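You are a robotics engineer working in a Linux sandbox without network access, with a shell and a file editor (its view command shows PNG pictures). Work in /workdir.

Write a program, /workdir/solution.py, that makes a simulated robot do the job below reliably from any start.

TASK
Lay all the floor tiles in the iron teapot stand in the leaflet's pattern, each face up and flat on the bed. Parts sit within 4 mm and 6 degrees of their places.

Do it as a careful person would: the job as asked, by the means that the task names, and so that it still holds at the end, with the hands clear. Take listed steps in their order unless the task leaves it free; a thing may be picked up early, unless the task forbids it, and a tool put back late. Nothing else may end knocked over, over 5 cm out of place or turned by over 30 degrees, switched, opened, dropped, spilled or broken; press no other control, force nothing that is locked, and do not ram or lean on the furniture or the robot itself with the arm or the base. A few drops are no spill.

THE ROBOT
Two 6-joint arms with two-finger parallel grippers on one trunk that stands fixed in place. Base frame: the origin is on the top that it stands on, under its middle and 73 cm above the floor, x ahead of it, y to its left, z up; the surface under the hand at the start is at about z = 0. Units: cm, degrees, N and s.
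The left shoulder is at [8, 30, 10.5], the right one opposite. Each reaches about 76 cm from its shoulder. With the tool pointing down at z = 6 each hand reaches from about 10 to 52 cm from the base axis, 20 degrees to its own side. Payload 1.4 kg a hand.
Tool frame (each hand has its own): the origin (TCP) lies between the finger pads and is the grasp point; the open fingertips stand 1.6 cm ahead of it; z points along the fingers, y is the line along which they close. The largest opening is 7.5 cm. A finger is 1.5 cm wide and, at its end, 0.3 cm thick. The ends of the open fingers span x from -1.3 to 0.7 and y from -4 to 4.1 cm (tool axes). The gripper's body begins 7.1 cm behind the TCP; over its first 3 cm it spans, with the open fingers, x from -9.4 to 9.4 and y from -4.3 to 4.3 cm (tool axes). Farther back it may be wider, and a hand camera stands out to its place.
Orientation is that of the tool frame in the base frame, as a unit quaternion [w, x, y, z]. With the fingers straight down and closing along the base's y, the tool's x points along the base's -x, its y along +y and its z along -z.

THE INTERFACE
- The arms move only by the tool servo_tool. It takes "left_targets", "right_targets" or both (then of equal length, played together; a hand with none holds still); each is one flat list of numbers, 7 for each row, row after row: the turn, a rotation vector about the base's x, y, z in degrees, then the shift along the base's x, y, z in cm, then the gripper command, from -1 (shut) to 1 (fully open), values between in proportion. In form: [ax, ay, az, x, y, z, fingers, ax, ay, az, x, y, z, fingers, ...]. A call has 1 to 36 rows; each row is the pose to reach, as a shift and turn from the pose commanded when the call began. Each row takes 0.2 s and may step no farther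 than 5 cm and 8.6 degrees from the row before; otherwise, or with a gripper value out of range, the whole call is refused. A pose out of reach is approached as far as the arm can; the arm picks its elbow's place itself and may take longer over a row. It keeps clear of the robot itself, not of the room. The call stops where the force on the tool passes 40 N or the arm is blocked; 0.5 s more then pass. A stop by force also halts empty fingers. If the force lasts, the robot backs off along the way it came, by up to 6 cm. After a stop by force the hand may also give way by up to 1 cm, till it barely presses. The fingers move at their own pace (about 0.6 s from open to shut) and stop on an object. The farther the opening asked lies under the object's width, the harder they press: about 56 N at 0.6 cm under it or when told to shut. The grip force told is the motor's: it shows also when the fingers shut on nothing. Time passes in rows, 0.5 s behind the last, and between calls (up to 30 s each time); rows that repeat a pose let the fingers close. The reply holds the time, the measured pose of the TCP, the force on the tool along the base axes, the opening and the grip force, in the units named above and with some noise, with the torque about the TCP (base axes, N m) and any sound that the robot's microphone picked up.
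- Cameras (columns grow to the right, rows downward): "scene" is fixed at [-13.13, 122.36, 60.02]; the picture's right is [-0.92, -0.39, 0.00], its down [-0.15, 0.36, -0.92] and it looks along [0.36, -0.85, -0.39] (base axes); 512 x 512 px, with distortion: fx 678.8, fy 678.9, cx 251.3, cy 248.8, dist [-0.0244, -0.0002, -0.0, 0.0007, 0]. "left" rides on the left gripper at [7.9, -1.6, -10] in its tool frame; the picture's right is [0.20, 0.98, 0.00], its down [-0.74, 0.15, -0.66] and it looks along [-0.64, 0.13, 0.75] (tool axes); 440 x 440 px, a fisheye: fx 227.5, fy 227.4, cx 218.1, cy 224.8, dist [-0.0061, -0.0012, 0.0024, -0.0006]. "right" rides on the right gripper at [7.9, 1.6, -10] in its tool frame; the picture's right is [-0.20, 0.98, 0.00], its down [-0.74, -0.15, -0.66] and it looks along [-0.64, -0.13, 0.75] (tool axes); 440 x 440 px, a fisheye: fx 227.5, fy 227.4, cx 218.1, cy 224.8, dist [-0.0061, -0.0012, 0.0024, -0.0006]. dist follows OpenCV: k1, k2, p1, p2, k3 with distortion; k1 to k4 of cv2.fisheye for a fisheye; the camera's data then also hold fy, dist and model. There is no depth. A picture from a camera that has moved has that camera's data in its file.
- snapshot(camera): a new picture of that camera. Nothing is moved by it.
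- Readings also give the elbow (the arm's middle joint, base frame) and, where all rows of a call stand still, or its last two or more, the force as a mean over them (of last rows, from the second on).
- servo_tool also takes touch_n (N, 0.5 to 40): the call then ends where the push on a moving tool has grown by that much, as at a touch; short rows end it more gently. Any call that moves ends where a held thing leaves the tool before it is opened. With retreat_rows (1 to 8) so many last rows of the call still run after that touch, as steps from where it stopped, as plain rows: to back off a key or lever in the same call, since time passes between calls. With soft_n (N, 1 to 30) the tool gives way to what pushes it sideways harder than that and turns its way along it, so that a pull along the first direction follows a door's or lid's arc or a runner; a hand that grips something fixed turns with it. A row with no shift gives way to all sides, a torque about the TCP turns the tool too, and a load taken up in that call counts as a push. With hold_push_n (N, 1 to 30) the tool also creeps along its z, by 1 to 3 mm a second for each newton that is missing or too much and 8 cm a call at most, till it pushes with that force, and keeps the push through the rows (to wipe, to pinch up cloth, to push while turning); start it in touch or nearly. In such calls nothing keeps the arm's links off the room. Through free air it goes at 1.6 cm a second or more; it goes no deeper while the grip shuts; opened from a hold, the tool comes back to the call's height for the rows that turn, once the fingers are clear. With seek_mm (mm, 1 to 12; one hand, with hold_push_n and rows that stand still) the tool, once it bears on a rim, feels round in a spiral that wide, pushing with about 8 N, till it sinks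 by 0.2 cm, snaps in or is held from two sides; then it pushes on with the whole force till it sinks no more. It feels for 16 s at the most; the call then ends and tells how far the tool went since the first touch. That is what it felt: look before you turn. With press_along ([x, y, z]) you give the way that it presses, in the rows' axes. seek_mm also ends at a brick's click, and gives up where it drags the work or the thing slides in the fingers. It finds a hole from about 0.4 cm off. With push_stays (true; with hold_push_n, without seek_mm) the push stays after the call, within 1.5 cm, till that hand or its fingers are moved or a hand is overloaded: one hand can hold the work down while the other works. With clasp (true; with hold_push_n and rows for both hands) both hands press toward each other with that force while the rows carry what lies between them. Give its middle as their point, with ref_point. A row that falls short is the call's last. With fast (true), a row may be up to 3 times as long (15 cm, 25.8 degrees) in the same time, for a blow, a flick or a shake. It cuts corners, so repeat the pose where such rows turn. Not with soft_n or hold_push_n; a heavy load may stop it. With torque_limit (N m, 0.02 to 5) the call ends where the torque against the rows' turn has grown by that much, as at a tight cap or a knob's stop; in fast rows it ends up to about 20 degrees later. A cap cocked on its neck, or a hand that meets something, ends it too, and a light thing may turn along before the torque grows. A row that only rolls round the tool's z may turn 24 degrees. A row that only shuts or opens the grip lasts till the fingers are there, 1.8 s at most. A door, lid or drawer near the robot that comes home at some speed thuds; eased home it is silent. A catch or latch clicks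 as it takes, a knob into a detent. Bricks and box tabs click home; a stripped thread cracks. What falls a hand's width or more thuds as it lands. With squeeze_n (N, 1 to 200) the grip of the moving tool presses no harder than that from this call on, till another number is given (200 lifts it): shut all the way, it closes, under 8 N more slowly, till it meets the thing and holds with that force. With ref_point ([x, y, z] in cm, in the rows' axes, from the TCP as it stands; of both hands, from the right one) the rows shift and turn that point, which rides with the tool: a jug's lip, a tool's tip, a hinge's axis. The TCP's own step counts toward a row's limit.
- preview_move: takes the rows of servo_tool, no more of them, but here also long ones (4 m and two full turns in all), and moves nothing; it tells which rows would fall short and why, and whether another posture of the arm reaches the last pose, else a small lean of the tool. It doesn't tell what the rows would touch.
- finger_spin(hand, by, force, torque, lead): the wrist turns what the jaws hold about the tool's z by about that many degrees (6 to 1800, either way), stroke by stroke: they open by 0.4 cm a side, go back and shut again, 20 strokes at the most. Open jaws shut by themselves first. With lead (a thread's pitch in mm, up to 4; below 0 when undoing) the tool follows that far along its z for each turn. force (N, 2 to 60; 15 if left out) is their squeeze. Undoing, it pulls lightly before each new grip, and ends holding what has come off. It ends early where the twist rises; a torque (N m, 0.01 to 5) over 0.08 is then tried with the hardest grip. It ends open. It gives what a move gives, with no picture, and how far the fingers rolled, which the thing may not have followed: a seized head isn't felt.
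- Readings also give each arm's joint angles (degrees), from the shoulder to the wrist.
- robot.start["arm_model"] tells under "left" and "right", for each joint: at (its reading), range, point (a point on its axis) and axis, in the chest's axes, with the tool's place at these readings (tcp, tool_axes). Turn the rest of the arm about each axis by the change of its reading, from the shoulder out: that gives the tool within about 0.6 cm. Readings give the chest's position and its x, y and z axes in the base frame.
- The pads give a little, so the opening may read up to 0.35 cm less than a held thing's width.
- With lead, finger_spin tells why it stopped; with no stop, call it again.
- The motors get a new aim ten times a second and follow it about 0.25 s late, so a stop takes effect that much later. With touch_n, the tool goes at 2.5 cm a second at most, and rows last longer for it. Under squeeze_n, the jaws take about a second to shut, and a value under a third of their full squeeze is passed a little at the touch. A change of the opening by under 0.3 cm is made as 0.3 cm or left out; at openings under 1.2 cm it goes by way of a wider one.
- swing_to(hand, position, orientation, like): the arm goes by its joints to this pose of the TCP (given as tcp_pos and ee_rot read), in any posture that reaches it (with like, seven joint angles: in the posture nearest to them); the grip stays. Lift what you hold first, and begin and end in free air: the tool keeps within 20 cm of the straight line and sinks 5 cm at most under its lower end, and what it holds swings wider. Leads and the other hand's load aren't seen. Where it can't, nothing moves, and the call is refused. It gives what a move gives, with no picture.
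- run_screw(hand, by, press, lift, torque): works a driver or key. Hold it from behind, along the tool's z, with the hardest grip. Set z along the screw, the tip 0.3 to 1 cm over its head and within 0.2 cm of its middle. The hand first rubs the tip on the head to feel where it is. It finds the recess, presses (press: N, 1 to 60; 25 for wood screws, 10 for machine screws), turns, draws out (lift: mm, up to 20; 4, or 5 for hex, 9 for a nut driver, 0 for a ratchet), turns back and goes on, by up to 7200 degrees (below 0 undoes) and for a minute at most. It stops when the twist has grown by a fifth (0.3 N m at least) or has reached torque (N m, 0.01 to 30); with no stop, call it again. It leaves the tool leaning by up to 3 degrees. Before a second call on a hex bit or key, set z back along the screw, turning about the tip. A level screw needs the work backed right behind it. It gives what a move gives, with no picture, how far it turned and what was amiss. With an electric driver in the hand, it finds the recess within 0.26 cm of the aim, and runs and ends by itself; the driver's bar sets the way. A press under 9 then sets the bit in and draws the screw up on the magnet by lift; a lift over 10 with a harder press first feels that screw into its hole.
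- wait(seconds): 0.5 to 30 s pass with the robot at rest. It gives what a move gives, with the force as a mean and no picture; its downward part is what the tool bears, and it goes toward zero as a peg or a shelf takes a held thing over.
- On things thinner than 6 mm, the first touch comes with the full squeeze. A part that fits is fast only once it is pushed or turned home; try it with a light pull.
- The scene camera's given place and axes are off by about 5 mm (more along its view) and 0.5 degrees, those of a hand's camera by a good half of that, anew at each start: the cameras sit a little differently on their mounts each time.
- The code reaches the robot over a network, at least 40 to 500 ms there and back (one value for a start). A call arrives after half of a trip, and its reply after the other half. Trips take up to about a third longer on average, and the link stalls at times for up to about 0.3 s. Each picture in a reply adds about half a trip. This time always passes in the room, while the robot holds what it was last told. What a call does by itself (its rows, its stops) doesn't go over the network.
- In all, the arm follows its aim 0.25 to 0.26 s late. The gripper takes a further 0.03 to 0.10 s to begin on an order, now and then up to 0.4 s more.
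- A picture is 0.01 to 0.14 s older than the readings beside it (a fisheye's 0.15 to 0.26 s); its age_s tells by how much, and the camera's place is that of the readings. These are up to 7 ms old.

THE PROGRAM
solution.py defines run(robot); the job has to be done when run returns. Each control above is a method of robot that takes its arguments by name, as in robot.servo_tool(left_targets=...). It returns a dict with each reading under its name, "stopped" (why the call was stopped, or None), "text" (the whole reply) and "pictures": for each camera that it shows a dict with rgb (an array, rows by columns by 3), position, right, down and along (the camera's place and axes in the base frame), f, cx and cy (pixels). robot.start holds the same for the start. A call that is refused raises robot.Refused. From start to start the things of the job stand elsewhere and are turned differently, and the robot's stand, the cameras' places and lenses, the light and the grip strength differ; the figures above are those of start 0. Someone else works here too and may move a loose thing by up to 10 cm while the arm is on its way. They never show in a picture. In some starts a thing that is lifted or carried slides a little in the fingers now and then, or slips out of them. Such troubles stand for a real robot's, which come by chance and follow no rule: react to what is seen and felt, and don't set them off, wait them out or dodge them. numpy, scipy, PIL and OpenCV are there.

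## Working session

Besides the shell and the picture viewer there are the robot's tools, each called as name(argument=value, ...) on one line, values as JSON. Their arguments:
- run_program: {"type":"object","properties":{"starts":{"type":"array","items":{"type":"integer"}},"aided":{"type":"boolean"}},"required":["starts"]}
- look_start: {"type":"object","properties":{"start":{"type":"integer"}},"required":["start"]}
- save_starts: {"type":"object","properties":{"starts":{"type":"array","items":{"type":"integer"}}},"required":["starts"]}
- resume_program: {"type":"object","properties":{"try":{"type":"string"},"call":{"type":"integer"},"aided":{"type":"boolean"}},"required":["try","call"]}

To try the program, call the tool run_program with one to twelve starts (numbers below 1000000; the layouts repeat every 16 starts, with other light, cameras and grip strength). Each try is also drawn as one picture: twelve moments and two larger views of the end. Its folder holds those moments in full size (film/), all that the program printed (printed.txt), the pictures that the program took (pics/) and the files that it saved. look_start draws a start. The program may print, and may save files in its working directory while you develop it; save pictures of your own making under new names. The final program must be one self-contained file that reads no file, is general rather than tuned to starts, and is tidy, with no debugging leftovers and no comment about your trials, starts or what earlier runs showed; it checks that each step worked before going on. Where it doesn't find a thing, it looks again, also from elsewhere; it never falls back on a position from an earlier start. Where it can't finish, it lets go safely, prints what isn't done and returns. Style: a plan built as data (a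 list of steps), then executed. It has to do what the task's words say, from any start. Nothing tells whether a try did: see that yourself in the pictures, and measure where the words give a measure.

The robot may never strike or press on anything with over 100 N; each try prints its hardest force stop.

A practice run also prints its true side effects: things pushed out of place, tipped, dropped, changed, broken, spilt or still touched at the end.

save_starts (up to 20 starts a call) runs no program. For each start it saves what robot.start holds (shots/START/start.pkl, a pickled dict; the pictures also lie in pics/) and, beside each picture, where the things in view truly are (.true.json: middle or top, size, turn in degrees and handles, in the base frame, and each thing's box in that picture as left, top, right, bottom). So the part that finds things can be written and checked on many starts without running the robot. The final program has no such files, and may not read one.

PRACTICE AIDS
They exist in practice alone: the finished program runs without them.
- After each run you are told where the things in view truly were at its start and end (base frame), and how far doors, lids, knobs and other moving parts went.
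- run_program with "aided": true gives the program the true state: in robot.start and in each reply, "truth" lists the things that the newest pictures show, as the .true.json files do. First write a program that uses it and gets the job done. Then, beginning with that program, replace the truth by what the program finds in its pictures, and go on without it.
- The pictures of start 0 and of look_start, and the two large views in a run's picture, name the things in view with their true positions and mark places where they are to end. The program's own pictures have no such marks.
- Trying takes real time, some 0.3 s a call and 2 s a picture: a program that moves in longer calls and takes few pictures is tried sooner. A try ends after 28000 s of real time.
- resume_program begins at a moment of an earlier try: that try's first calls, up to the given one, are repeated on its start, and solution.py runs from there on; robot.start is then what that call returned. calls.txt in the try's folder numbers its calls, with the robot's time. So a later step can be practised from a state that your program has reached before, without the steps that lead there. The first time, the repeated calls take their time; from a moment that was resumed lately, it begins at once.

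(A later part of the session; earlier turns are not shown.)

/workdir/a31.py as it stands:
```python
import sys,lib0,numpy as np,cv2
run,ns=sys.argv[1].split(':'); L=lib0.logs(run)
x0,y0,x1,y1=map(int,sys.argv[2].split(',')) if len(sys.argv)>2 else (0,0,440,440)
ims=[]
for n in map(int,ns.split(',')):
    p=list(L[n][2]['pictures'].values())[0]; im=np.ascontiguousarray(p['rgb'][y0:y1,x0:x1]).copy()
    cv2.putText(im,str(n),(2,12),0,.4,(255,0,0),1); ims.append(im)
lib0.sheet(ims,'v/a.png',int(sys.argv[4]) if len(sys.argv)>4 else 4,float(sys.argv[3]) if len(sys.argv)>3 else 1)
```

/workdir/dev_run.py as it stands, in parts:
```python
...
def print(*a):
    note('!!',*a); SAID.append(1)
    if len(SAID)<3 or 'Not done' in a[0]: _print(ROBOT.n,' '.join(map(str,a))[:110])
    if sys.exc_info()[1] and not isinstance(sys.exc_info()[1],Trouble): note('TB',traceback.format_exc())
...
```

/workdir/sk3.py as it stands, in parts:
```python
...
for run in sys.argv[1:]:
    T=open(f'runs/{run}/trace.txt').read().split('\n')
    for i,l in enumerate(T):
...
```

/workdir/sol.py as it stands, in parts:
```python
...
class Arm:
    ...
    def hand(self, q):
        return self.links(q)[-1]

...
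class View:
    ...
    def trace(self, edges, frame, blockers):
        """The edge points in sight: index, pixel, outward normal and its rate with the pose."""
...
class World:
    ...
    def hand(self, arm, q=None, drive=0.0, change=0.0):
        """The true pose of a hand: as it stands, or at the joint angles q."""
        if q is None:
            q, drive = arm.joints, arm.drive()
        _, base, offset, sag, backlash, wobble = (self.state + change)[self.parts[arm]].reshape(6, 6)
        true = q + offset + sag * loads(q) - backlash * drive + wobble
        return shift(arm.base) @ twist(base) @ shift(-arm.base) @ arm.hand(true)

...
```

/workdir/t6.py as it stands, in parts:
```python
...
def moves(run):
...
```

View /workdir/v/a.png

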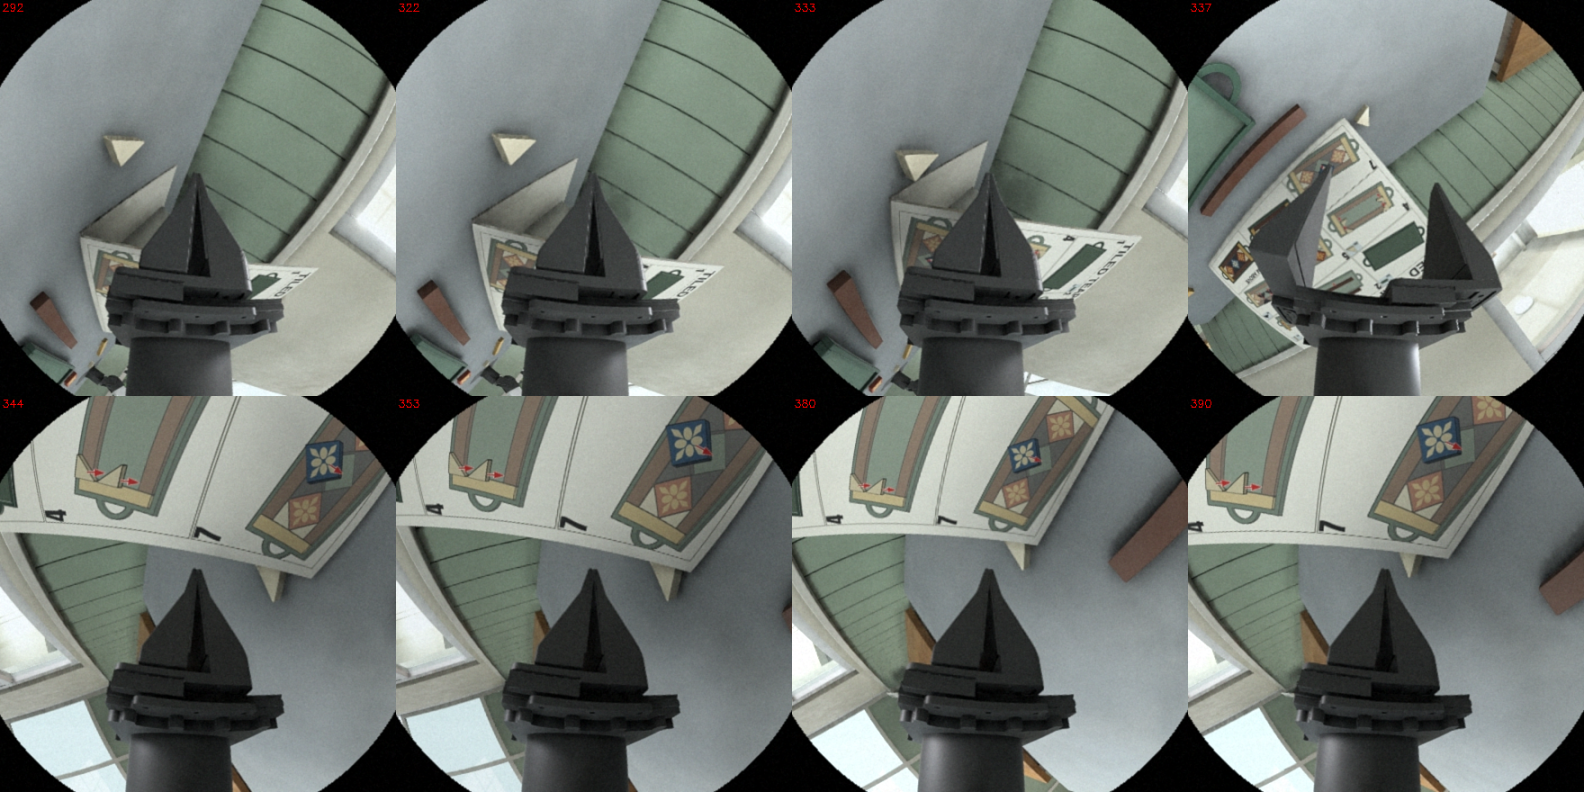

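```bash
cd /workdir && for s in 114 115 116 117 118 119 120 121 122 123 125 126; do python3 tr.py 028/$s | sed 's/SLIP\[[^]]*\]//g' | grep -E "sl [^|]* si " | sed "s/^/$s: /" | cut -c1-200; done; cat > a38.py <<'E'
# rises in unload
from t6 import *
import glob
for r in sys.argv[1:]:
    run=r.replace('/','_start'); M=moves(run); T=[l.split() for l in open(f'runs/{run}/trace.txt') if l[:4].strip().isdigit()]
    o=[]
    for a,b in zip(T,T[1:]):
        if b[1]=='unload' and len(b)>4:
            lo,hi=int(a[0]),int(b[0]); ns=[n for n in range(lo-3,hi+1) if n in M]; n0=max(n for n in ns if n<=lo)
            z=lambda n:M[n][0].hand(M[n][2])[2,3]
            o.append(','.join('%.0f'%(100*(z(n)-z(n0))) for n in ns if n>lo))
    print(r,' | '.join(o))
E
python3 a38.py 028/115 028/116 028/117 028/118 028/120 028/122 028/123; python3 a31.py 028_start120:816,826,829,835 0,0,440,440 1.5 2
```

```text
115: 647 small r-12: goal 3.1,2.0 si 4.1,2.7,8 un 3.5,2.5,11 sl 0.2,0.3,12 si 0.9,0.6,8 | 0.3,-0.0,12 => 1.4,0.2 1.1
116: 303 short r0: goal -0.3,0.0 si 0.7,0.2,2 un -0.1,0.7,3 sl -0.1,-0.4,6 si 0.1,0.3,2 | -0.2,-0.6,6 => 0.1,0.4 0.2
116: 421 small r0: goal 2.1,-3.0 si 3.3,-2.8,7 un 2.8,-3.2,11 sl 0.2,-0.3,11 si 1.0,0.1,7 | 0.3,-0.6,11 => 1.5,-0.3 0.1
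116: 845 blue r0: goal 0.1,0.3 si 0.7,2.0,6 un 0.9,0.6,11 sl 0.3,0.3,11 si 0.2,1.3,6 | -0.1,0.1,11 => 0.7,1.2 0.2 [c short 48.2,-29.3] [c small 30.6,-15.8]
117: 480 small r0:  goal 2.2,-2.3 si 2.4,-1.7,9 un 1.6,-2.5,11 sl 0.2,0.4,11 si 0.6,0.5,5 | -0.1,0.3,11 => 0.8,0.7 -0.3
118: 143 long r0: goal 0.0,1.8 si -1.9,4.2,0  un -0.6,3.5,4 sl -0.2,0.1,3  si -1.0,0.9,-0 | -0.5,0.0,3 => -0.8,0.5 -0.2
118: 608 large r0: goal -3.0,-1.5 si -3.9,0.5,5 un -3.2,-0.7,11 sl -0.1,-0.1,11 sl 1.3,0.4,11 si -0.2,0.7,6 | 1.0,0.4,11 => 0.6,0.0 0.5
119: 280 long r0: goal -0.0,1.8 si 1.3,2.6,-0 un 0.2,1.5,6 sl -0.1,-0.0,6 si 0.9,0.7,1 | -0.1,-0.2,6 => 1.0,0.5 -0.1
120: 776 blue r0:   goal -0.6,-0.9 si -0.3,0.7,7  un -0.7,-0.8,11 sl 0.4,-0.2,11  si -0.2,1.9,6 | -0.4,-0.2,11 => -0.7,1.4 0.1 [c small 31.9,-44.5] [c short 34.2,-22.4] [832 not right: large triangle 
121: 121 short r0: goal 0.1,-0.0 si -0.5,0.7,1 un 0.5,-0.8,7 sl 0.1,0.3,7 si -0.8,0.6,1 | -0.0,0.3,6 => -0.7,0.9 -0.0
123: 249 short r0: goal -0.8,-0.0 si -0.9,0.5,6 un -0.9,-0.1,8 sl -0.6,0.1,8 si -0.2,1.4,-0 un -0.3,0.5,2 sl -0.3,0.5,2 | -0.1,0.7,2 => 0.1,-0.0 -0.3
125: 232 long r0: goal 0.0,1.8 si -0.3,1.8,6 un -0.7,1.6,8 sl -0.3,1.8,7 si -1.0,1.5,9 un -0.9,0.8,10 sl -0.9,2.0,10 si -0.9,2.8,6 un -1.8,1.8,10 sl 1.2,2.0,9 si 1.0,1.8,6 un 1.2,1.3,10 sl -0.0,0.7,10
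126: 345 short l0: goal -0.2,0.0 si -1.3,1.1,6 un -1.2,0.3,10 sl -0.6,-0.4,11 si 0.5,0.2,1 un -0.4,0.2,3 sl -0.4,0.2,3 | -0.2,-0.2,3 => -0.7,-0.0 0.1
028/115 11,14,14,15,61 | 14,17,17,18,18,47 | 13,15,16,16,48 | 16,34 | 12,13,13,39 | 15,16,16,18,24 | 18,19,25 | 15,17,17,18,46 | 12,12,12,37 | 13,14,15,16,16,43 | 10,10,13,13,45 | 10,15,15,41 | 13,31 | 15,19,18,20,25 | 12,13,14,33
028/116 6,7,7,8,34 | 12,12,13,22 | 10,11,11,12,33 | 11,13,15,21 | 13,14,26 | 10,11,11,31 | 11,16,17,18,49 | 13,15,16,17,44 | 7,8,8,11,11,13,17,23 | 10,10,10,31 | 8,10,11,35 | 11,12,10,27 | 9,10,34 | 11,13,14,15,59 | 11,13,14,15,15,56
028/117 15,18,20 | 11,18,18,25 | 22 | 5,7,18,18,18,26 | 12,20,20,32 | 6,7,13,13,21 | 12,16,27 | 5,5,6,7,9,10,25 | 3,4,21 | 6,7,7,15,15,16,29 | 8,19,19,21 | 10,11,19,21 | 39 | 7,22 | 13,22
028/118 9,13,25 | 9,9,10,40 | 10,19,22 | 11,21 | 14,18,19,19,31 | 8,9,29 | 22 | 7,14,15,43 | 7,16,26 | 6,8,30 | 13,17,17,17,18,52 | 9,9,10,10,48 | 5,5,17,18,18,44 | 6,7,24 | 5,15,15,15,15,42
028/120 19,21 | 2,9,11,14,31 | -1,-1,1,32 | 1,1,33 | -2,3,3,4,20 | -1,30 | 2,12,22 | 1,1,2,33 | -1,-3,15,21 | 4,10,13,15,19,30 | 17,23 | 2,9,15,16,16,43 | -1,-0,6,9,19,19,19,21 | -2,3,3,33 | -1,1,7,8,9,19,35
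028/122 14,17,17,18,30 | 10,10,14,27 | 7,8,8,36 | 9,10,29 | 13,19,20 | 8,9,9,11,27 | 9,10,32 | 11,12,12,12,26 | 7,6,25 | 6,26 | 6,7,28 | 9,12,32 | 6,8,8,11,11,31 | 8,9,9,32 | 8,8,9,38
028/123 9,11,11,12,23 | 8,10,10,10,30 | 15,16,17,20,40 | 20,23 | 9,10,10,29 | 12,12,24 | 12,13,21 | 7,19,19,19,35 | 11,13,17,25 | 9,9,11,11,11,42 | 7,10,10,15,17,20 | 13,16,17,33 | 12,13,13,14,14,44 | 7,8,8,25 | 9,10,13,14,18,40 | 7,9,9,9,11,23
```

View /workdir/v/a.png

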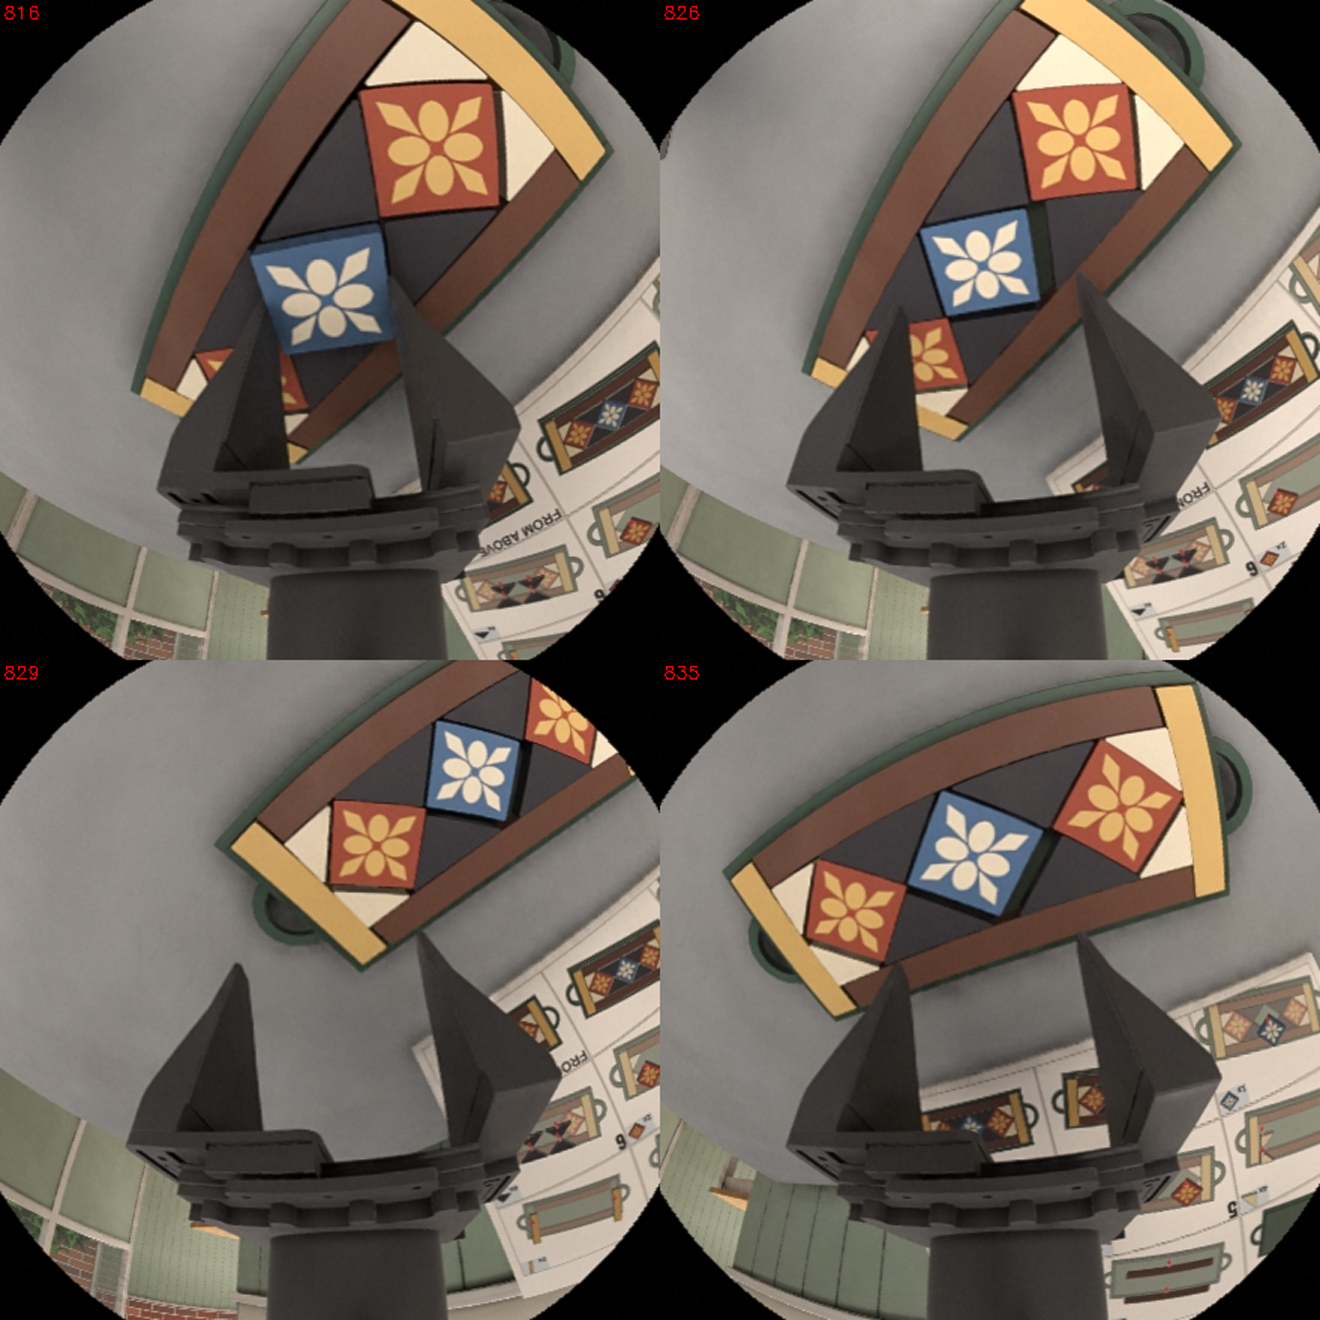

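```bash
cd /workdir; grep -n -A22 "def drag\|def rub\|def press" src_011/*.py | cut -d- -f3- | head -60; cat src/30_arm.py
```

```text
# ------------------------------------------------------------------------------------ the arms

# The hand's frame lies between the fingertips. With the fingers down its z is up and its x points
# away from the camera; the fingers close along its y.
TCP_TO_HAND = shift([0.12, 0, 1.23]) @ turn(np.pi * Y)
WRIST_TO_HAND = shift([4.4, 0, 16.6]) @ TCP_TO_HAND
SHOULDER_OUT, UPPER_ARM, FOREARM, FOREARM_BEND, WRIST = 2.0, 26.4, 25.224, 13.76 * DEG, 7.41
JOINT_LOW = np.array([-145, -85, 24, -86, 5, -115]) * DEG
JOINT_HIGH = np.array([170, 115, 170, 86, 175, 115]) * DEG
SHOULDER, SIDEWAYS = np.eye(6)[1], np.eye(6)[[0, 3, 5]]  # the joints that make the last small moves
OPEN = 7.5
# Cuts through a finger: height, least and greatest x, inner and outer y beyond half the opening.
FINGER = [(0.0, -0.59, 0.59, -0.05, 0.19), (2.7, -0.65, 2.91, 0.04, 0.64),
          (6.77, -0.63, 6.41, 0.18, 2.35), (8.5, -0.73, 6.6, 0.18, 2.35)]


class Trouble(Exception):
    """A step did not go as planned."""


class NoWay(Trouble):
    """A move was not begun, for want of reach or room."""


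def finger_cuts(opening, side):
    return np.array([[[x, side * (y + opening / 2), z] for x, y in product((x0, x1), (y0, y1))]
                     for z, x0, x1, y0, y1 in FINGER])


def loads(q):
    """The pull of the arm's own weight on each joint, roughly."""
    upper, fore, tool = np.sin(np.cumsum(q[1:4]) - [0, FOREARM_BEND, 0])
    return np.array([0, upper + 0.8 * fore + 0.2 * tool, fore + 0.3 * tool, tool, np.cos(q[4]), q[5]])


def stiction(q):
    """How far each joint's friction lets it trail its aim."""
    return ([0.35, 0.2, 0.2, 0.55, 0.55, 0.75] + abs(loads(q)) * [0, 0.85, 0.63, 0.9, 0, 0]) * DEG


class Arm:
    """One arm as its motors know it: kinematics, readings and the pose last commanded."""

    def __init__(self, robot, name, side):
        self.robot, self.name, self.side = robot, name, side
        self.base = np.array([6.0, 30.0 * side, 10.49])
        self.read(robot.start)
        self.aim, self.adrift = self.hand(self.joints), False
        self.grip, self.parked = OPEN, self.posture(-60 * DEG, 17, 12)
        picture = robot.start["pictures"][name]
        axes = Rotation.from_matrix(np.array([picture[axis] for axis in ("right", "down", "along")]).T)
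        self.mount = inv(self.aim) @ pose(axes.as_matrix(), picture["position"])

    def links(self, q):
        """The frames of the shoulder, the elbow, the two wrist joints and the hand."""
        shoulder = (shift(self.base) @ turn(-self.side * q[0] * Z) @ shift(SHOULDER_OUT * X)
                    @ turn(q[1] * Y))
        elbow = shoulder @ shift(UPPER_ARM * Z) @ turn((q[2] - FOREARM_BEND) * Y)
        pitch = elbow @ shift(FOREARM * Z) @ turn((q[3] + FOREARM_BEND) * Y)
        wrist = pitch @ shift(WRIST * Z)
        hand = (wrist @ turn(self.side * (np.pi / 2 - q[4]) * X) @ turn(-self.side * q[5] * Z)
                @ WRIST_TO_HAND)
        return np.array([shoulder, elbow, pitch, wrist, hand])

    def hand(self, q):
        return self.links(q)[-1]

    def solve(self, hand):
        """The joint angles for a pose of the hand; NaN where it is out of reach."""
        wrist = hand @ inv(WRIST_TO_HAND)
        x, y, z = wrist[:3, 3] - self.base
        heading = np.arctan2(y, x)
        local = turn(-heading * Z) @ wrist
        pitch = np.arctan2(local[0, 2], local[2, 2]) % (2 * np.pi)
        out, up = np.hypot(x, y) - SHOULDER_OUT - WRIST * np.sin(pitch), z - WRIST * np.cos(pitch)
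        cosine = (out ** 2 + up ** 2 - UPPER_ARM ** 2 - FOREARM ** 2) / (2 * UPPER_ARM * FOREARM)
        if abs(cosine) > 1:
            return np.full(6, np.nan)
        bend = np.arccos(cosine)
        lift = np.arctan2(out, up) - np.arctan2(FOREARM * np.sin(bend), UPPER_ARM + FOREARM * cosine)
        return np.array([-self.side * heading, lift, bend + FOREARM_BEND,
                         pitch - lift - bend - FOREARM_BEND,
                         np.pi / 2 + self.side * np.arcsin(np.clip(local[1, 2], -1, 1)),
                         -self.side * np.arctan2(local[1, 0], local[1, 1])])

    def posture(self, heading, out, up, tilt=0.0, roll=0.0):
        """Joint angles by the first joint's angle, the wrist's reach and the fingertips' height."""
        hand = level(*self.base[:2], -self.side * heading) @ shift([out, 0, up + 17.83])
        q = self.solve(hand @ turn((np.pi - tilt) * Y) @ WRIST_TO_HAND)
        return np.r_[q[:5], roll]

    def own_room(self, q):
        """How much nearer the camera and the wrist may come to the upper arm."""
        shoulder, _, _, wrist, hand = self.links(q)
        camera = (inv(shoulder) @ hand @ self.mount)[:2, 3]
        return min(norm(camera) - 7.3, apart(wrist, shift(self.base)) + 0.4 * max(hand[2, 3], 6) - 20.4)

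    def read(self, reply):
        """Takes the joint angles from a reply, refined by its finer reading of the position."""
        q = np.delete(reply[f"{self.name}_joint angles"], 2) * DEG

        def tcp(change):
            return (self.hand(q + change) @ inv(TCP_TO_HAND))[:3, 3]
        rates = slope(tcp, 6)
        miss = reply[f"{self.name}_tcp_pos"] - tcp(0)
        self.joints = q + rates.T @ solve(rates @ rates.T + 400 * np.eye(3), miss)
        self.opening = reply[f"{self.name}_gripper_width"]

    @property
    def overbent(self):
        return self.joints[2] < FOREARM_BEND

    @property
    def is_parked(self):
        return abs(self.joints - self.parked).max() < 3 * DEG

    def commanded(self):
        q = self.solve(self.aim)
        return self.joints if np.isnan(q).any() else q

    def drive(self):
        """Which way each joint is being driven, from -1 to 1."""
        return np.clip((self.commanded() - self.joints) / stiction(self.joints), -1, 1) ** 3

    def targets(self, hands, opening):
        """Poses of the hand as rows for servo_tool."""
        start, turned, rows = self.aim @ inv(TCP_TO_HAND), np.zeros(3), []
        for hand in hands:
            tcp = hand @ inv(TCP_TO_HAND)
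            least = untwist(tcp @ inv(start))[3:] / DEG
            turned = least - 360 * unit(least) * (norm(least - turned) > 180)
            rows += [*turned, *(tcp - start)[:3, 3], 2 * opening / OPEN - 1]
        return {f"{self.name}_targets": [float(value) for value in rows]}

    def balks_at(self, way, opening, obstacles):
        """Whether the robot would keep the arm from the last of these postures, to spare itself."""
        try:
            text = self.robot.preview_move(**self.targets(map(self.hand, way), opening))["text"]
        except self.robot.Refused:
            return False
        return "last pose" in text and any(obstacle in text for obstacle in obstacles)

    def play(self, hands, **options):
        """Takes the hand through these poses."""
        hands = [hand for ends in zip([self.aim, *hands], hands)
                 for hand in between(*ends, 4.7, 8.5 * DEG)]
        for part in (hands[first:first + 36] for first in range(0, len(hands), 36)):
            try:
                reply = self.robot.servo_tool(**self.targets(part, self.grip), **options)
            except self.robot.Refused as refusal:
                raise Trouble(f"the {self.name} arm refused to move: {refusal}") from refusal
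            was_overbent = self.overbent
            self.read(reply)
            self.aim = part[-1]
            if reply["stopped"] or "out of reach" in reply["text"] or self.overbent > was_overbent:
                self.aim, self.adrift = self.hand(self.joints), not reply["stopped"] or self.overbent
                raise Trouble(f"the {self.name} arm stopped: {reply['stopped'] or 'it fell short'}")

    def raise_elbow(self, q):
        """Brings an elbow that has snapped through the straight back up, in the posture q."""
        tcp = self.hand(q) @ inv(TCP_TO_HAND)
        self.read(self.robot.swing_to(
            hand=self.name, position=tcp[:3, 3].tolist(), like=np.insert(q / DEG, 2, 0).tolist(),
            orientation=np.roll(Rotation.from_matrix(tcp[:3, :3]).as_quat(), 1).tolist()))
        self.aim = self.hand(q)

    def rock(self, q, joints=(1, 1, -1, 1, 1, 1)):
        """Rocks joints about q, less and less, so that they don't stick short of it."""
        ends = [q + stiction(q) * joints * size * (-1) ** n
                for n, size in enumerate(np.linspace(1.45, 0.6, 13))]
        self.play([self.hand(end) for end in [q, *np.repeat(ends, 2, axis=0), q]])

    def set_fingers(self, opening, **options):
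        self.grip = float(np.clip(opening, 0, OPEN))
        self.play([self.aim] * 2, **options)
```

```bash
cd /workdir && cat src/50_world.py
```

```text
# ------------------------------------------------------------------------------------ the world

def doubts(across, up, tilt, yaw):
    """Standard deviations of a pose, given in cm and degrees."""
    return np.array([across, across, up, tilt * DEG, tilt * DEG, yaw * DEG])


# An arm's errors: camera mount, base, and each joint's offset, sag, backlash and passing wobble.
WOBBLE = np.array([0.07, 0.06, 0.06, 0.1, 0.1, 0.15]) * DEG
ARM_USUAL = np.r_[np.zeros(18), 0, 0.4, 0.1, 1.0, 0.5, 0, 0.1, 0.05, 0.03, 0.06, 0.09, 0.19,
                  np.zeros(6)] * DEG
ARM_DOUBT = np.r_[doubts(0.35, 0.6, 0.4, 0.4), doubts(0.15, 0.4, 0.7, 0.1),
                  np.array([1, 1, 1.2, 2.5, 2.5, 4]) * DEG, np.full(6, 0.5 * DEG), np.full(6, 0.04 * DEG), WOBBLE]
MODEL_DOUBT = doubts(0.01, 0.02, 0.15, 0.05)
LYING, SET_DOWN, ASKEW = doubts(5.0, 0.005, 0.02, 40), doubts(0.15, 0.01, 0.05, 2), doubts(0.1, 0.1, 2, 1.5)
# How far a thing may have moved since it was last seen, and how much better it has to fit for that.
MOVES = [(0.0, 0.0), (0.15, 0.06), (0.4, 0.12), (0.9, 0.2)]
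IN_FINGERS = np.array([1, 0.1, 1, 0.15, 0.4, 0.1])
CLOSE_UP = 28  # a picture from as near as this overrules what was known


@dataclass(eq=False)
class Thing:
    """A tile or the stand. Its pose is kept relative to what bears it: table, stand or arm."""
    kind: Kind
    part: np.ndarray
    bearer: object = None
    anchor: np.ndarray = None
    trust: int = 0
    seen_in: View = None
    support: float = 0.0
    nearest: float = np.inf
    back: int = 0  # which way along its y the back of a tile on its edge faces
    failures: Counter = field(default_factory=Counter)  # of each grip and arm, where it lies now


class World:
    """What is known of the things and of the arms' errors, kept in one Kalman filter."""

    def __init__(self, robot, arms):
        self.robot, self.arms = robot, arms
        self.lenses = {arm: Lens(robot.start["pictures"][arm.name]) for arm in arms}
        self.parts = {arm: np.arange(36) + 36 * n for n, arm in enumerate(arms)}
        self.last_joints = {arm: arm.joints for arm in arms}
        self.start_afresh()

    def start_afresh(self):
        self.state, self.spread = np.tile(ARM_USUAL, 2), np.diag(np.tile(ARM_DOUBT, 2) ** 2)
        self.things, self.leaflet, self.belief, self.counted = [], None, 1.0, False
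        self.lost_at = {}  # where a tile of each missing kind was last known to be

    @property
    def stand(self):
        stands = [thing for thing in self.things if thing.kind is STAND]
        return max(stands, key=lambda thing: thing.trust, default=None)

    @property
    def tiles(self):
        return [thing for thing in self.things if thing.kind is not STAND]

    @property
    def laid(self):
        return [tile for tile in self.tiles if isinstance(tile.bearer, Thing)]

    @property
    def fallen(self):
        """The loose tiles that don't lie face up on the table, the highest first."""
        tiles = sorted(self.loose(), key=lambda tile: -self.pose(tile)[2, 3])
        return [tile for tile in tiles
                if tile.kind not in TILES or not tile.kind.lies_flat(self.pose(tile), 0)]

    def held(self, arm):
        return next((tile for tile in self.tiles if tile.bearer is arm), None)

    def loose(self, kind=None):
        return [tile for tile in self.tiles
                if not tile.bearer and tile.trust > 1 and kind in (None, tile.kind)]

    def missing(self):
        return NEEDED - Counter(tile.kind.proper for tile in self.tiles if tile.trust > 1)

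    def is_doubtful(self, tile):
        surplus = sum(other.kind is tile.kind for other in self.tiles) > NEEDED[tile.kind]
        return tile in self.things and (tile.trust < 3 or (surplus and not tile.bearer))

    def goal(self, tile, place):
        """The pose of a tile at a place in the stand."""
        return tile.kind.turned_like(self.pose(self.stand) @ place, self.pose(tile))

    def tile_in(self, slot):
        return next((tile for tile in self.laid if tile.kind is slot.kind
                     and apart(self.pose(tile), self.goal(tile, slot.pose)) < 1.8), None)

    def lies_right(self, slot, distance, degrees):
        tile = self.tile_in(slot)
        return tile and is_near(self.pose(tile), self.goal(tile, slot.pose), distance, degrees)

    def hand(self, arm, q=None, drive=0.0, change=0.0):
        """The true pose of a hand: as it stands, or at the joint angles q."""
        if q is None:
            q, drive = arm.joints, arm.drive()
        _, base, offset, sag, backlash, wobble = (self.state + change)[self.parts[arm]].reshape(6, 6)
        true = q + offset + sag * loads(q) - backlash * drive + wobble
        return shift(arm.base) @ twist(base) @ shift(-arm.base) @ arm.hand(true)

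    def mount(self, arm, change=0.0):
        return arm.mount @ twist((self.state + change)[self.parts[arm][:6]])

    def camera(self, view, change=0.0):
        return self.hand(view.arm, view.joints, view.drive, change) @ self.mount(view.arm, change)

    def pose(self, thing, change=0.0):
        local = thing.anchor @ twist((self.state + change)[thing.part])
        if isinstance(thing.bearer, Arm):
            return self.hand(thing.bearer, change=change) @ local
        return self.pose(thing.bearer, change) @ local if thing.bearer else local

    def put(self, thing, frame, doubt, bearer=None):
        """Starts afresh with a thing's pose."""
        self.state[thing.part] = self.spread[thing.part] = self.spread[:, thing.part] = 0
        thing.bearer, thing.anchor = bearer, np.eye(4)
        thing.anchor = inv(self.pose(thing)) @ frame
        self.loosen(thing, doubt)

    def unlay(self, tile):
        """Counts a tile in the stand as loose again."""
        self.put(tile, self.pose(tile), SET_DOWN)

    def loosen(self, thing, doubt):
        self.spread[thing.part, thing.part] += doubt ** 2

    def stir(self):
        """Allows for the stand and the laid tiles having been touched."""
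        self.loosen(self.stand, doubts(0.02, 0, 0, 0.07))
        for tile in self.laid:
            self.loosen(tile, doubts(0.06, 0, 0, 3 / tile.kind.radius))

    def forget(self, thing):
        self.things = [other for other in self.things if other is not thing]
        if self.counted and thing.kind.proper in self.missing():
            self.lost_at.setdefault(thing.kind.proper, np.r_[self.pose(thing)[:2, 3], THICK])

    def new_thing(self, kind):
        taken = {thing.part[0] for thing in self.things}
        first = next(n for n in range(72, len(self.state) + 6, 6) if n not in taken)
        if first == len(self.state):
            self.state, self.spread = np.pad(self.state, (0, 6)), np.pad(self.spread, (0, 6))
        return Thing(kind, first + np.arange(6))

    def rates(self, predict, parts, frame):
        """How a predicted pose, seen from the frame, changes with the filter's numbers."""
        index, rates = np.unique(np.concatenate(parts)), np.zeros((6, len(self.state)))

        def moved(part):
            return untwist(inv(frame) @ predict(np.bincount(index, part, len(self.state))))
        rates[:, index] = slope(moved, len(index))
        return rates

    def spread_of(self, rates):
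        return rates @ self.spread @ rates.T + np.diag(MODEL_DOUBT ** 2)

    def weigh(self, seen, predicted, spread):
        """The step that a sighting asks for and the certainty that it adds; None if it can't be."""
        miss = untwist(inv(seen.pose) @ predicted)
        curvature, pull = self.belief * seen.curvature, self.belief * seen.pull
        gain = inv(np.eye(6) + curvature @ spread)
        step = gain @ (pull - curvature @ miss)
        left = miss + spread @ step
        surprise = step @ spread @ step + left @ curvature @ left - 2 * pull @ left
        return (step, gain @ curvature) if surprise < 30 else None

    def update(self, rates, step, certainty):
        reach = self.spread @ rates.T
        self.state += reach @ step
        self.spread -= reach @ certainty @ reach.T
        self.spread = (self.spread + self.spread.T) / 2

    def blockers(self, view, thing, place=None):
        """The solids that may hide part of a thing, posed before the camera."""
        found, place = [], self.pose(thing) if place is None else place
        for other in self.things:
            frame = self.pose(other)
            if other is not thing and (other.bearer is view.arm or apart(frame, place)
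                                       < thing.kind.radius + other.kind.radius + 4):
                solids = RIM_SOLIDS if other.kind is STAND else [other.kind.solid]
                margin = 0.2 if other.bearer is view.arm else -0.02
                found += [(inv(view.camera) @ frame, solid, margin) for solid in solids]
        return found

    def sight(self, view, thing, start=None):
        """Tries to make out a thing in a picture, where it is thought to be or at start."""
        def predict(change):
            return inv(self.camera(view, change)) @ self.pose(thing, change)
        kind, blockers, predicted = thing.kind, self.blockers(view, thing), predict(0.0)
        parts = [self.parts[view.arm], thing.part, getattr(thing.bearer, "part", thing.part)]
        rates = self.rates(predict, parts, predicted if start is None else start)
        spread, distance, found = self.spread_of(rates), norm(predicted[:3, 3]), []
        if start is not None:
            guess = view.narrowed(kind.edges, start, spread + np.diag(LYING ** 2))
            guess, moves = guess + np.diag(doubts(0.04 * kind.outline.max(), 0, 0, 2) ** 2), MOVES[:1]
        elif thing.bearer or view.doubt(kind.edges, predicted, spread) < max(5, 150 / distance):
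            guess, moves = spread, MOVES if self.counted and distance < CLOSE_UP else MOVES[:1]
            if kind is STAND and self.laid:  # the tiles' edges could be taken for the rim's
                moves = moves[:1]
        else:
            return False
        play = IN_FINGERS if thing.bearer is view.arm else doubts(1, 0, 0, 45 / kind.radius)
        for move, handicap in moves:
            more = rates[:, thing.part] * (move * play) ** 2 @ rates[:, thing.part].T
            seen = view.fit(kind.edges, predicted if start is None else start, guess + more, blockers,
                            kind.inset, faintest=1 if thing.bearer or kind is STAND else 4)
            lesson = seen and self.weigh(seen, predicted, spread + more)
            if lesson:
                found.append((seen.support - handicap, move, seen, lesson))
                if seen.support > 0.9:
                    break
        if not found:
            return False
        _, move, seen, lesson = max(found, key=itemgetter(0))
        if move:
            needed = 0.85
        elif start is not None:
            needed = 0.72 if thing.trust else 0.8
        else:
            needed = self.support_needed(view, thing, seen)
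        if seen.support < needed or not self.looks_like(view, thing, seen, blockers):
            return False
        self.loosen(thing, move * play)
        self.update(rates, *lesson)
        thing.seen_in, thing.trust, view.camera = view, thing.trust + 1, self.camera(view)
        thing.support, thing.nearest = seen.support, min(thing.nearest, distance)
        return True

    def support_needed(self, view, thing, seen):
        """The share of a thing's edges that has to show where they were expected."""
        if thing.kind is STAND or thing in self.laid + self.fallen:
            return min(0.6 + 0.04 * seen.doubt, 0.72)
        in_shade = apart(self.mount(view.arm) @ seen.pose, np.eye(4)) < 1.5 and view.opening < 5.3
        return 0.45 if thing.bearer else 0.56 + 0.02 * thing.kind.radius if in_shade else 0.85

    def looks_like(self, view, thing, seen, blockers):
        """Whether what lies within the fitted edges has the thing's colour."""
        kind, top = thing.kind, apply(seen.pose, thing.kind.top)
        pixels = view.lens.project(top[view.shows(top, blockers)])
        ends = apply(seen.pose, np.array([-X, X]) * (kind.outline.max() - 0.3) + THICK * Z)
        pale = view.shows(ends, blockers) & (sample(view.tone, view.lens.project(ends))[:, 1] < 0.1)
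        if not pixels.size or (kind in BORDERS and isinstance(thing.bearer, Thing) and pale.any()):
            return False
        unclear = norm(seen.pose[:3, 3]) < 17 or np.median(sample(view.rgb, pixels).max(1)) > 248
        if kind is STAND or (thing.trust and unclear):  # in the hand's shade, or overexposed
            return True
        tone = sample(view.tone, pixels).mean(0)
        misses = {other: norm((tone - other.tone) * [1, 1.3, 3]) for other in (kind, STAND, *TILES)}
        if not thing.trust:
            right = view.coloured(kind) if self.counted else np.uint8(view.colours == kind.colour)
            if sample(right, pixels).mean() < 0.65:
                return False
        return misses[kind] < min(misses.values()) + 0.12

    def picture(self, arm):
        return View(arm, self.lenses[arm], self.robot.snapshot(camera=arm.name)["pictures"][arm.name]["rgb"])

    def look(self, arm):
        view = self.picture(arm)
        self.study(view)
        return view

    def learn(self, views):
        """Learns the arms' errors and the things' places from the first pictures."""
        self.start_afresh()
        for view in views[1::3]:
            self.find_fingers(view)
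        self.belief = 0.05
        for arm in self.arms:
            self.calibrate([view for view in views if view.arm is arm])
        for view in views:
            self.study(view)
        if not self.stand:
            raise Trouble("the stand isn't to be seen")
        self.find_leaflet(views)
        self.belief, self.things = 1.0, [self.stand]
        for view in views:
            self.study(view)

    def calibrate(self, views):
        """Studies an arm's pictures in several orders, as a false find at the outset misleads."""
        before, outcomes = (self.state, self.spread), []
        for first in (2, 3, 5, 9):
            self.state, self.spread, self.things = *map(np.copy, before), []
            for view in views[first:] + views[:first] + views[first:first + 1]:
                self.study(view)
            sightings = sum(thing.trust for thing in self.things if thing.trust > 2)
            outcomes.append((sightings, self.state, self.spread))
        _, self.state, self.spread = max(outcomes, key=itemgetter(0))
        self.things = []

    def study(self, view):
        """Updates the known things from a picture, adds new ones and forgets those that are gone."""
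        arm, wobble = view.arm, self.parts[view.arm][-6:]
        kept = 0.9 * np.exp(-norm(view.joints - self.last_joints[arm]) / (25 * DEG))
        self.last_joints[arm] = view.joints
        self.state[wobble] *= kept
        self.spread[wobble] *= kept
        self.spread[:, wobble] *= kept
        self.spread[wobble, wobble] += (1 - kept ** 2) * WOBBLE ** 2
        view.place(self.camera(view), self.mount(arm), self.leaflet)
        for thing in sorted(self.things, key=lambda thing: (
                thing.bearer is not arm, thing.kind is not STAND, apart(self.pose(thing), view.camera))):
            if self.top_colours(view, thing).size > 0.15 * len(thing.kind.top):
                self.sight(view, thing)
        self.discover(view)
        for thing in self.things:
            if thing.seen_in is not view and not thing.bearer:
                colours, whole = self.top_colours(view, thing), len(thing.kind.top)
                if thing.kind is not STAND and (colours == TABLE).sum() > 0.7 * whole:
                    close = apart(self.pose(thing), view.camera) < CLOSE_UP
                    thing.trust = 0 if close else thing.trust - 1
                thing.trust -= thing.trust < 3 and len(colours) == whole
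                if thing.trust <= 0:
                    self.forget(thing)

    def top_colours(self, view, thing):
        """The colours that a picture shows where a thing's top should be in sight."""
        top = apply(inv(view.camera) @ self.pose(thing), thing.kind.top)
        shown = view.shows(top)
        if shown.any():
            shown = view.shows(top, self.blockers(view, thing) if thing.kind is not STAND else ())
        return sample(view.colours, view.lens.project(top))[shown]

    def shows_tile(self, view, tile):
        """Whether a picture shows a tile's edges, or at least its colour, where it is thought to lie."""
        colours = self.top_colours(view, tile)
        if tile.kind not in TILES:
            return tile in self.things
        return tile.seen_in is view or (colours == tile.kind.colour).sum() > 0.95 * max(colours.size, 20)

    def unexplained(self, view, tiles):
        """The part of a picture that shows none of these tiles."""
        rest = view.clear.copy()
        for tile, z in product(tiles, np.linspace(-THICK, 0, 4)):
            border = view.pixels(apply(self.pose(tile), tile.kind.border + z * Z))
            cv2.fillPoly(rest, [np.rint(border).astype(np.int32)], 0)
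        return cv2.erode(rest, np.ones((3, 3)))

    def discover(self, view):
        """Looks for a thing on the table in each patch of colour that no known thing explains."""
        for kind in (STAND, *TILES):
            if not self.wants(view, kind):
                continue
            rest = self.unexplained(view, [tile for tile in self.tiles
                                           if tile.seen_in is view or tile.bearer is view.arm])
            for patch in view.patches(kind, rest, 0.1 if kind is STAND else 0.35):
                fringe = ndimage.maximum_filter(patch, 13) & ~patch & (view.clear > 0)
                if (view.colours[fringe] == TABLE).sum() > 0.2 * fringe.sum():
                    others = (view.colours != TABLE) * 1.3 - 1 if kind is STAND else -1
                    self.adopt(view, kind, view.match(kind, np.where(patch, 1, others) * rest, 0.0))

    def shows_stand(self, view):
        return self.stand and (self.stand.seen_in is view or sum(tile.seen_in is view for tile in self.laid) > 1)

    def wants(self, view, kind):
        """Whether a thing of this kind may be somewhere in a picture where none is known."""
        if kind is STAND:
            return not self.shows_stand(view)
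        return not self.counted or kind in self.missing() or any(
            tile.kind is kind and not tile.bearer and tile.seen_in is not view
            and apart(self.pose(tile), view.camera) < 1.5 * CLOSE_UP
            and self.top_colours(view, tile).size for tile in self.tiles)

    def adopt(self, view, kind, frame):
        """Takes a find for a known thing that lies near it, or else for a new one."""
        start = inv(view.camera) @ frame
        rings = apply(start, np.array([kind.ring, kind.ring + kind.height * Z]))
        around = sample(view.colours, view.lens.project(rings))[:, view.shows(rings[0])]
        bare = (around == TABLE).any(0)
        if (bare.sum() < max(0.35 * len(kind.ring), 0.55 * len(bare))
                or self.on_handle(frame) or self.off_limits(frame, view)):
            return
        for thing in sorted(self.things, key=lambda thing: apart(self.pose(thing), frame)):
            if thing.kind is kind and thing.seen_in is not view and apart(self.pose(thing), frame) < 6:
                if self.sight(view, thing, inv(view.camera) @ kind.turned_like(frame, self.pose(thing))):
                    return
        rivals = [other for other in self.things if not other.bearer
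                  and gap(self.outline(other), placed(kind.outline, frame)) < -0.6]
        if any(other.seen_in is view or norm(start[:3, 3]) > max(other.nearest, CLOSE_UP)
               or (other.kind is STAND and other.trust > 2) for other in rivals if kind is not STAND):
            return
        if any(other.seen_in is view and other.kind is STAND for other in rivals):
            return
        thing = self.new_thing(kind)
        known = next((other for other in rivals if other.kind is kind), None)
        self.put(thing, kind.turned_like(frame, self.pose(known)) if known else frame, LYING)
        before, self.things = self.things, [other for other in self.things if other not in rivals]
        if not self.sight(view, thing, inv(view.camera) @ self.pose(thing)):
            self.things = before
        elif known:  # it has been moved, along with what it bears
            known.part, known.anchor, known.seen_in = thing.part, thing.anchor, view
            known.nearest = thing.nearest
            self.things.append(known)
        else:
            self.things.append(thing)

    def on_handle(self, frame):
        if not self.stand or self.stand.trust < 2:
            return False
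        point = (inv(self.pose(self.stand)) @ frame)[:2, 3]
        return abs(point[0]) > 12 and outside(faces(HANDLES), point) < 0

    def off_limits(self, frame, view):
        """Whether what shows at a place is one of the robot's feet or the leaflet."""
        return (any(outside(faces(foot), frame[:2, 3]) < 1.5 for foot in FEET)
                or self.behind_leaflet(frame[:3, 3] + THICK * Z, view.camera))

    def behind_leaflet(self, point, camera):
        return self.leaflet is not None and hides(faces(apply(self.leaflet, LEAFLET)),
                                                  camera[:3, 3], point[None], 1.5)[0]

    def find_leaflet(self, views):
        """Finds the leaflet, behind the stand, by its white paper and its nine pictures."""
        spots = np.array(list(product(np.arange(-23, 24, 2.0), np.arange(-0.09, 0.88, 0.06))))
        paper = ((abs(spots[:, 0]) < 21) & (spots[:, 1] > 0)
                 & (abs(spots[:, None] - LEAFLET_PICTURES) > [5.5, 0.085]).any(2).all(1))
        points = np.c_[spots[:, 0], 15.3 * spots[:, 1], 26.5 * spots[:, 1], np.ones(len(spots))]
        best = self.pose(self.stand)
        best = best @ level(0, 0, np.pi * (best[:2, 1] @ best[:2, 3] < 0)) @ shift(22 * Y)
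        for view in views:
            view.camera = self.camera(view)
        views = sorted(views, key=lambda view: -view.shows(points @ (inv(view.camera) @ best)[:3].T).sum())
        for steps in np.array([[2.4, 2.2, 6 * DEG], [0.3, 0.4, 1 * DEG]]):
            frames = np.array([best @ level(*steps * n)
                               for n in product(range(-9, 10), range(-6, 7), range(-5, 6))])
            cloud, scores = points @ frames[:, :3].transpose(0, 2, 1), 0
            for view in views[:5]:
                white = blur(view.clear * (2.0 * (view.colours == LIGHT) - 1), steps[0] + 1)
                scores += sample(white, view.pixels(cloud)) @ (paper - paper.mean()) / len(paper)
            best = frames[scores.argmax()]
        self.leaflet_score = scores.max()
        self.leaflet = best if scores.max() > 0.2 else None

    def outline(self, thing):
        return placed(thing.kind.outline, self.pose(thing))

    def find_fingers(self, view):
        """Learns where the camera sits on the hand from the outline of the open fingers."""
        view.clear = view.lens.clear
        predicted = inv(self.mount(view.arm))
        rates = self.rates(lambda change: inv(self.mount(view.arm, change)),
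                           [self.parts[view.arm][:6]], predicted)
        seen = view.fit(FINGER_EDGES, predicted, self.spread_of(rates))
        lesson = seen and seen.support > 0.7 and self.weigh(seen, predicted, self.spread_of(rates))
        if lesson:
            self.update(rates, *lesson)
```

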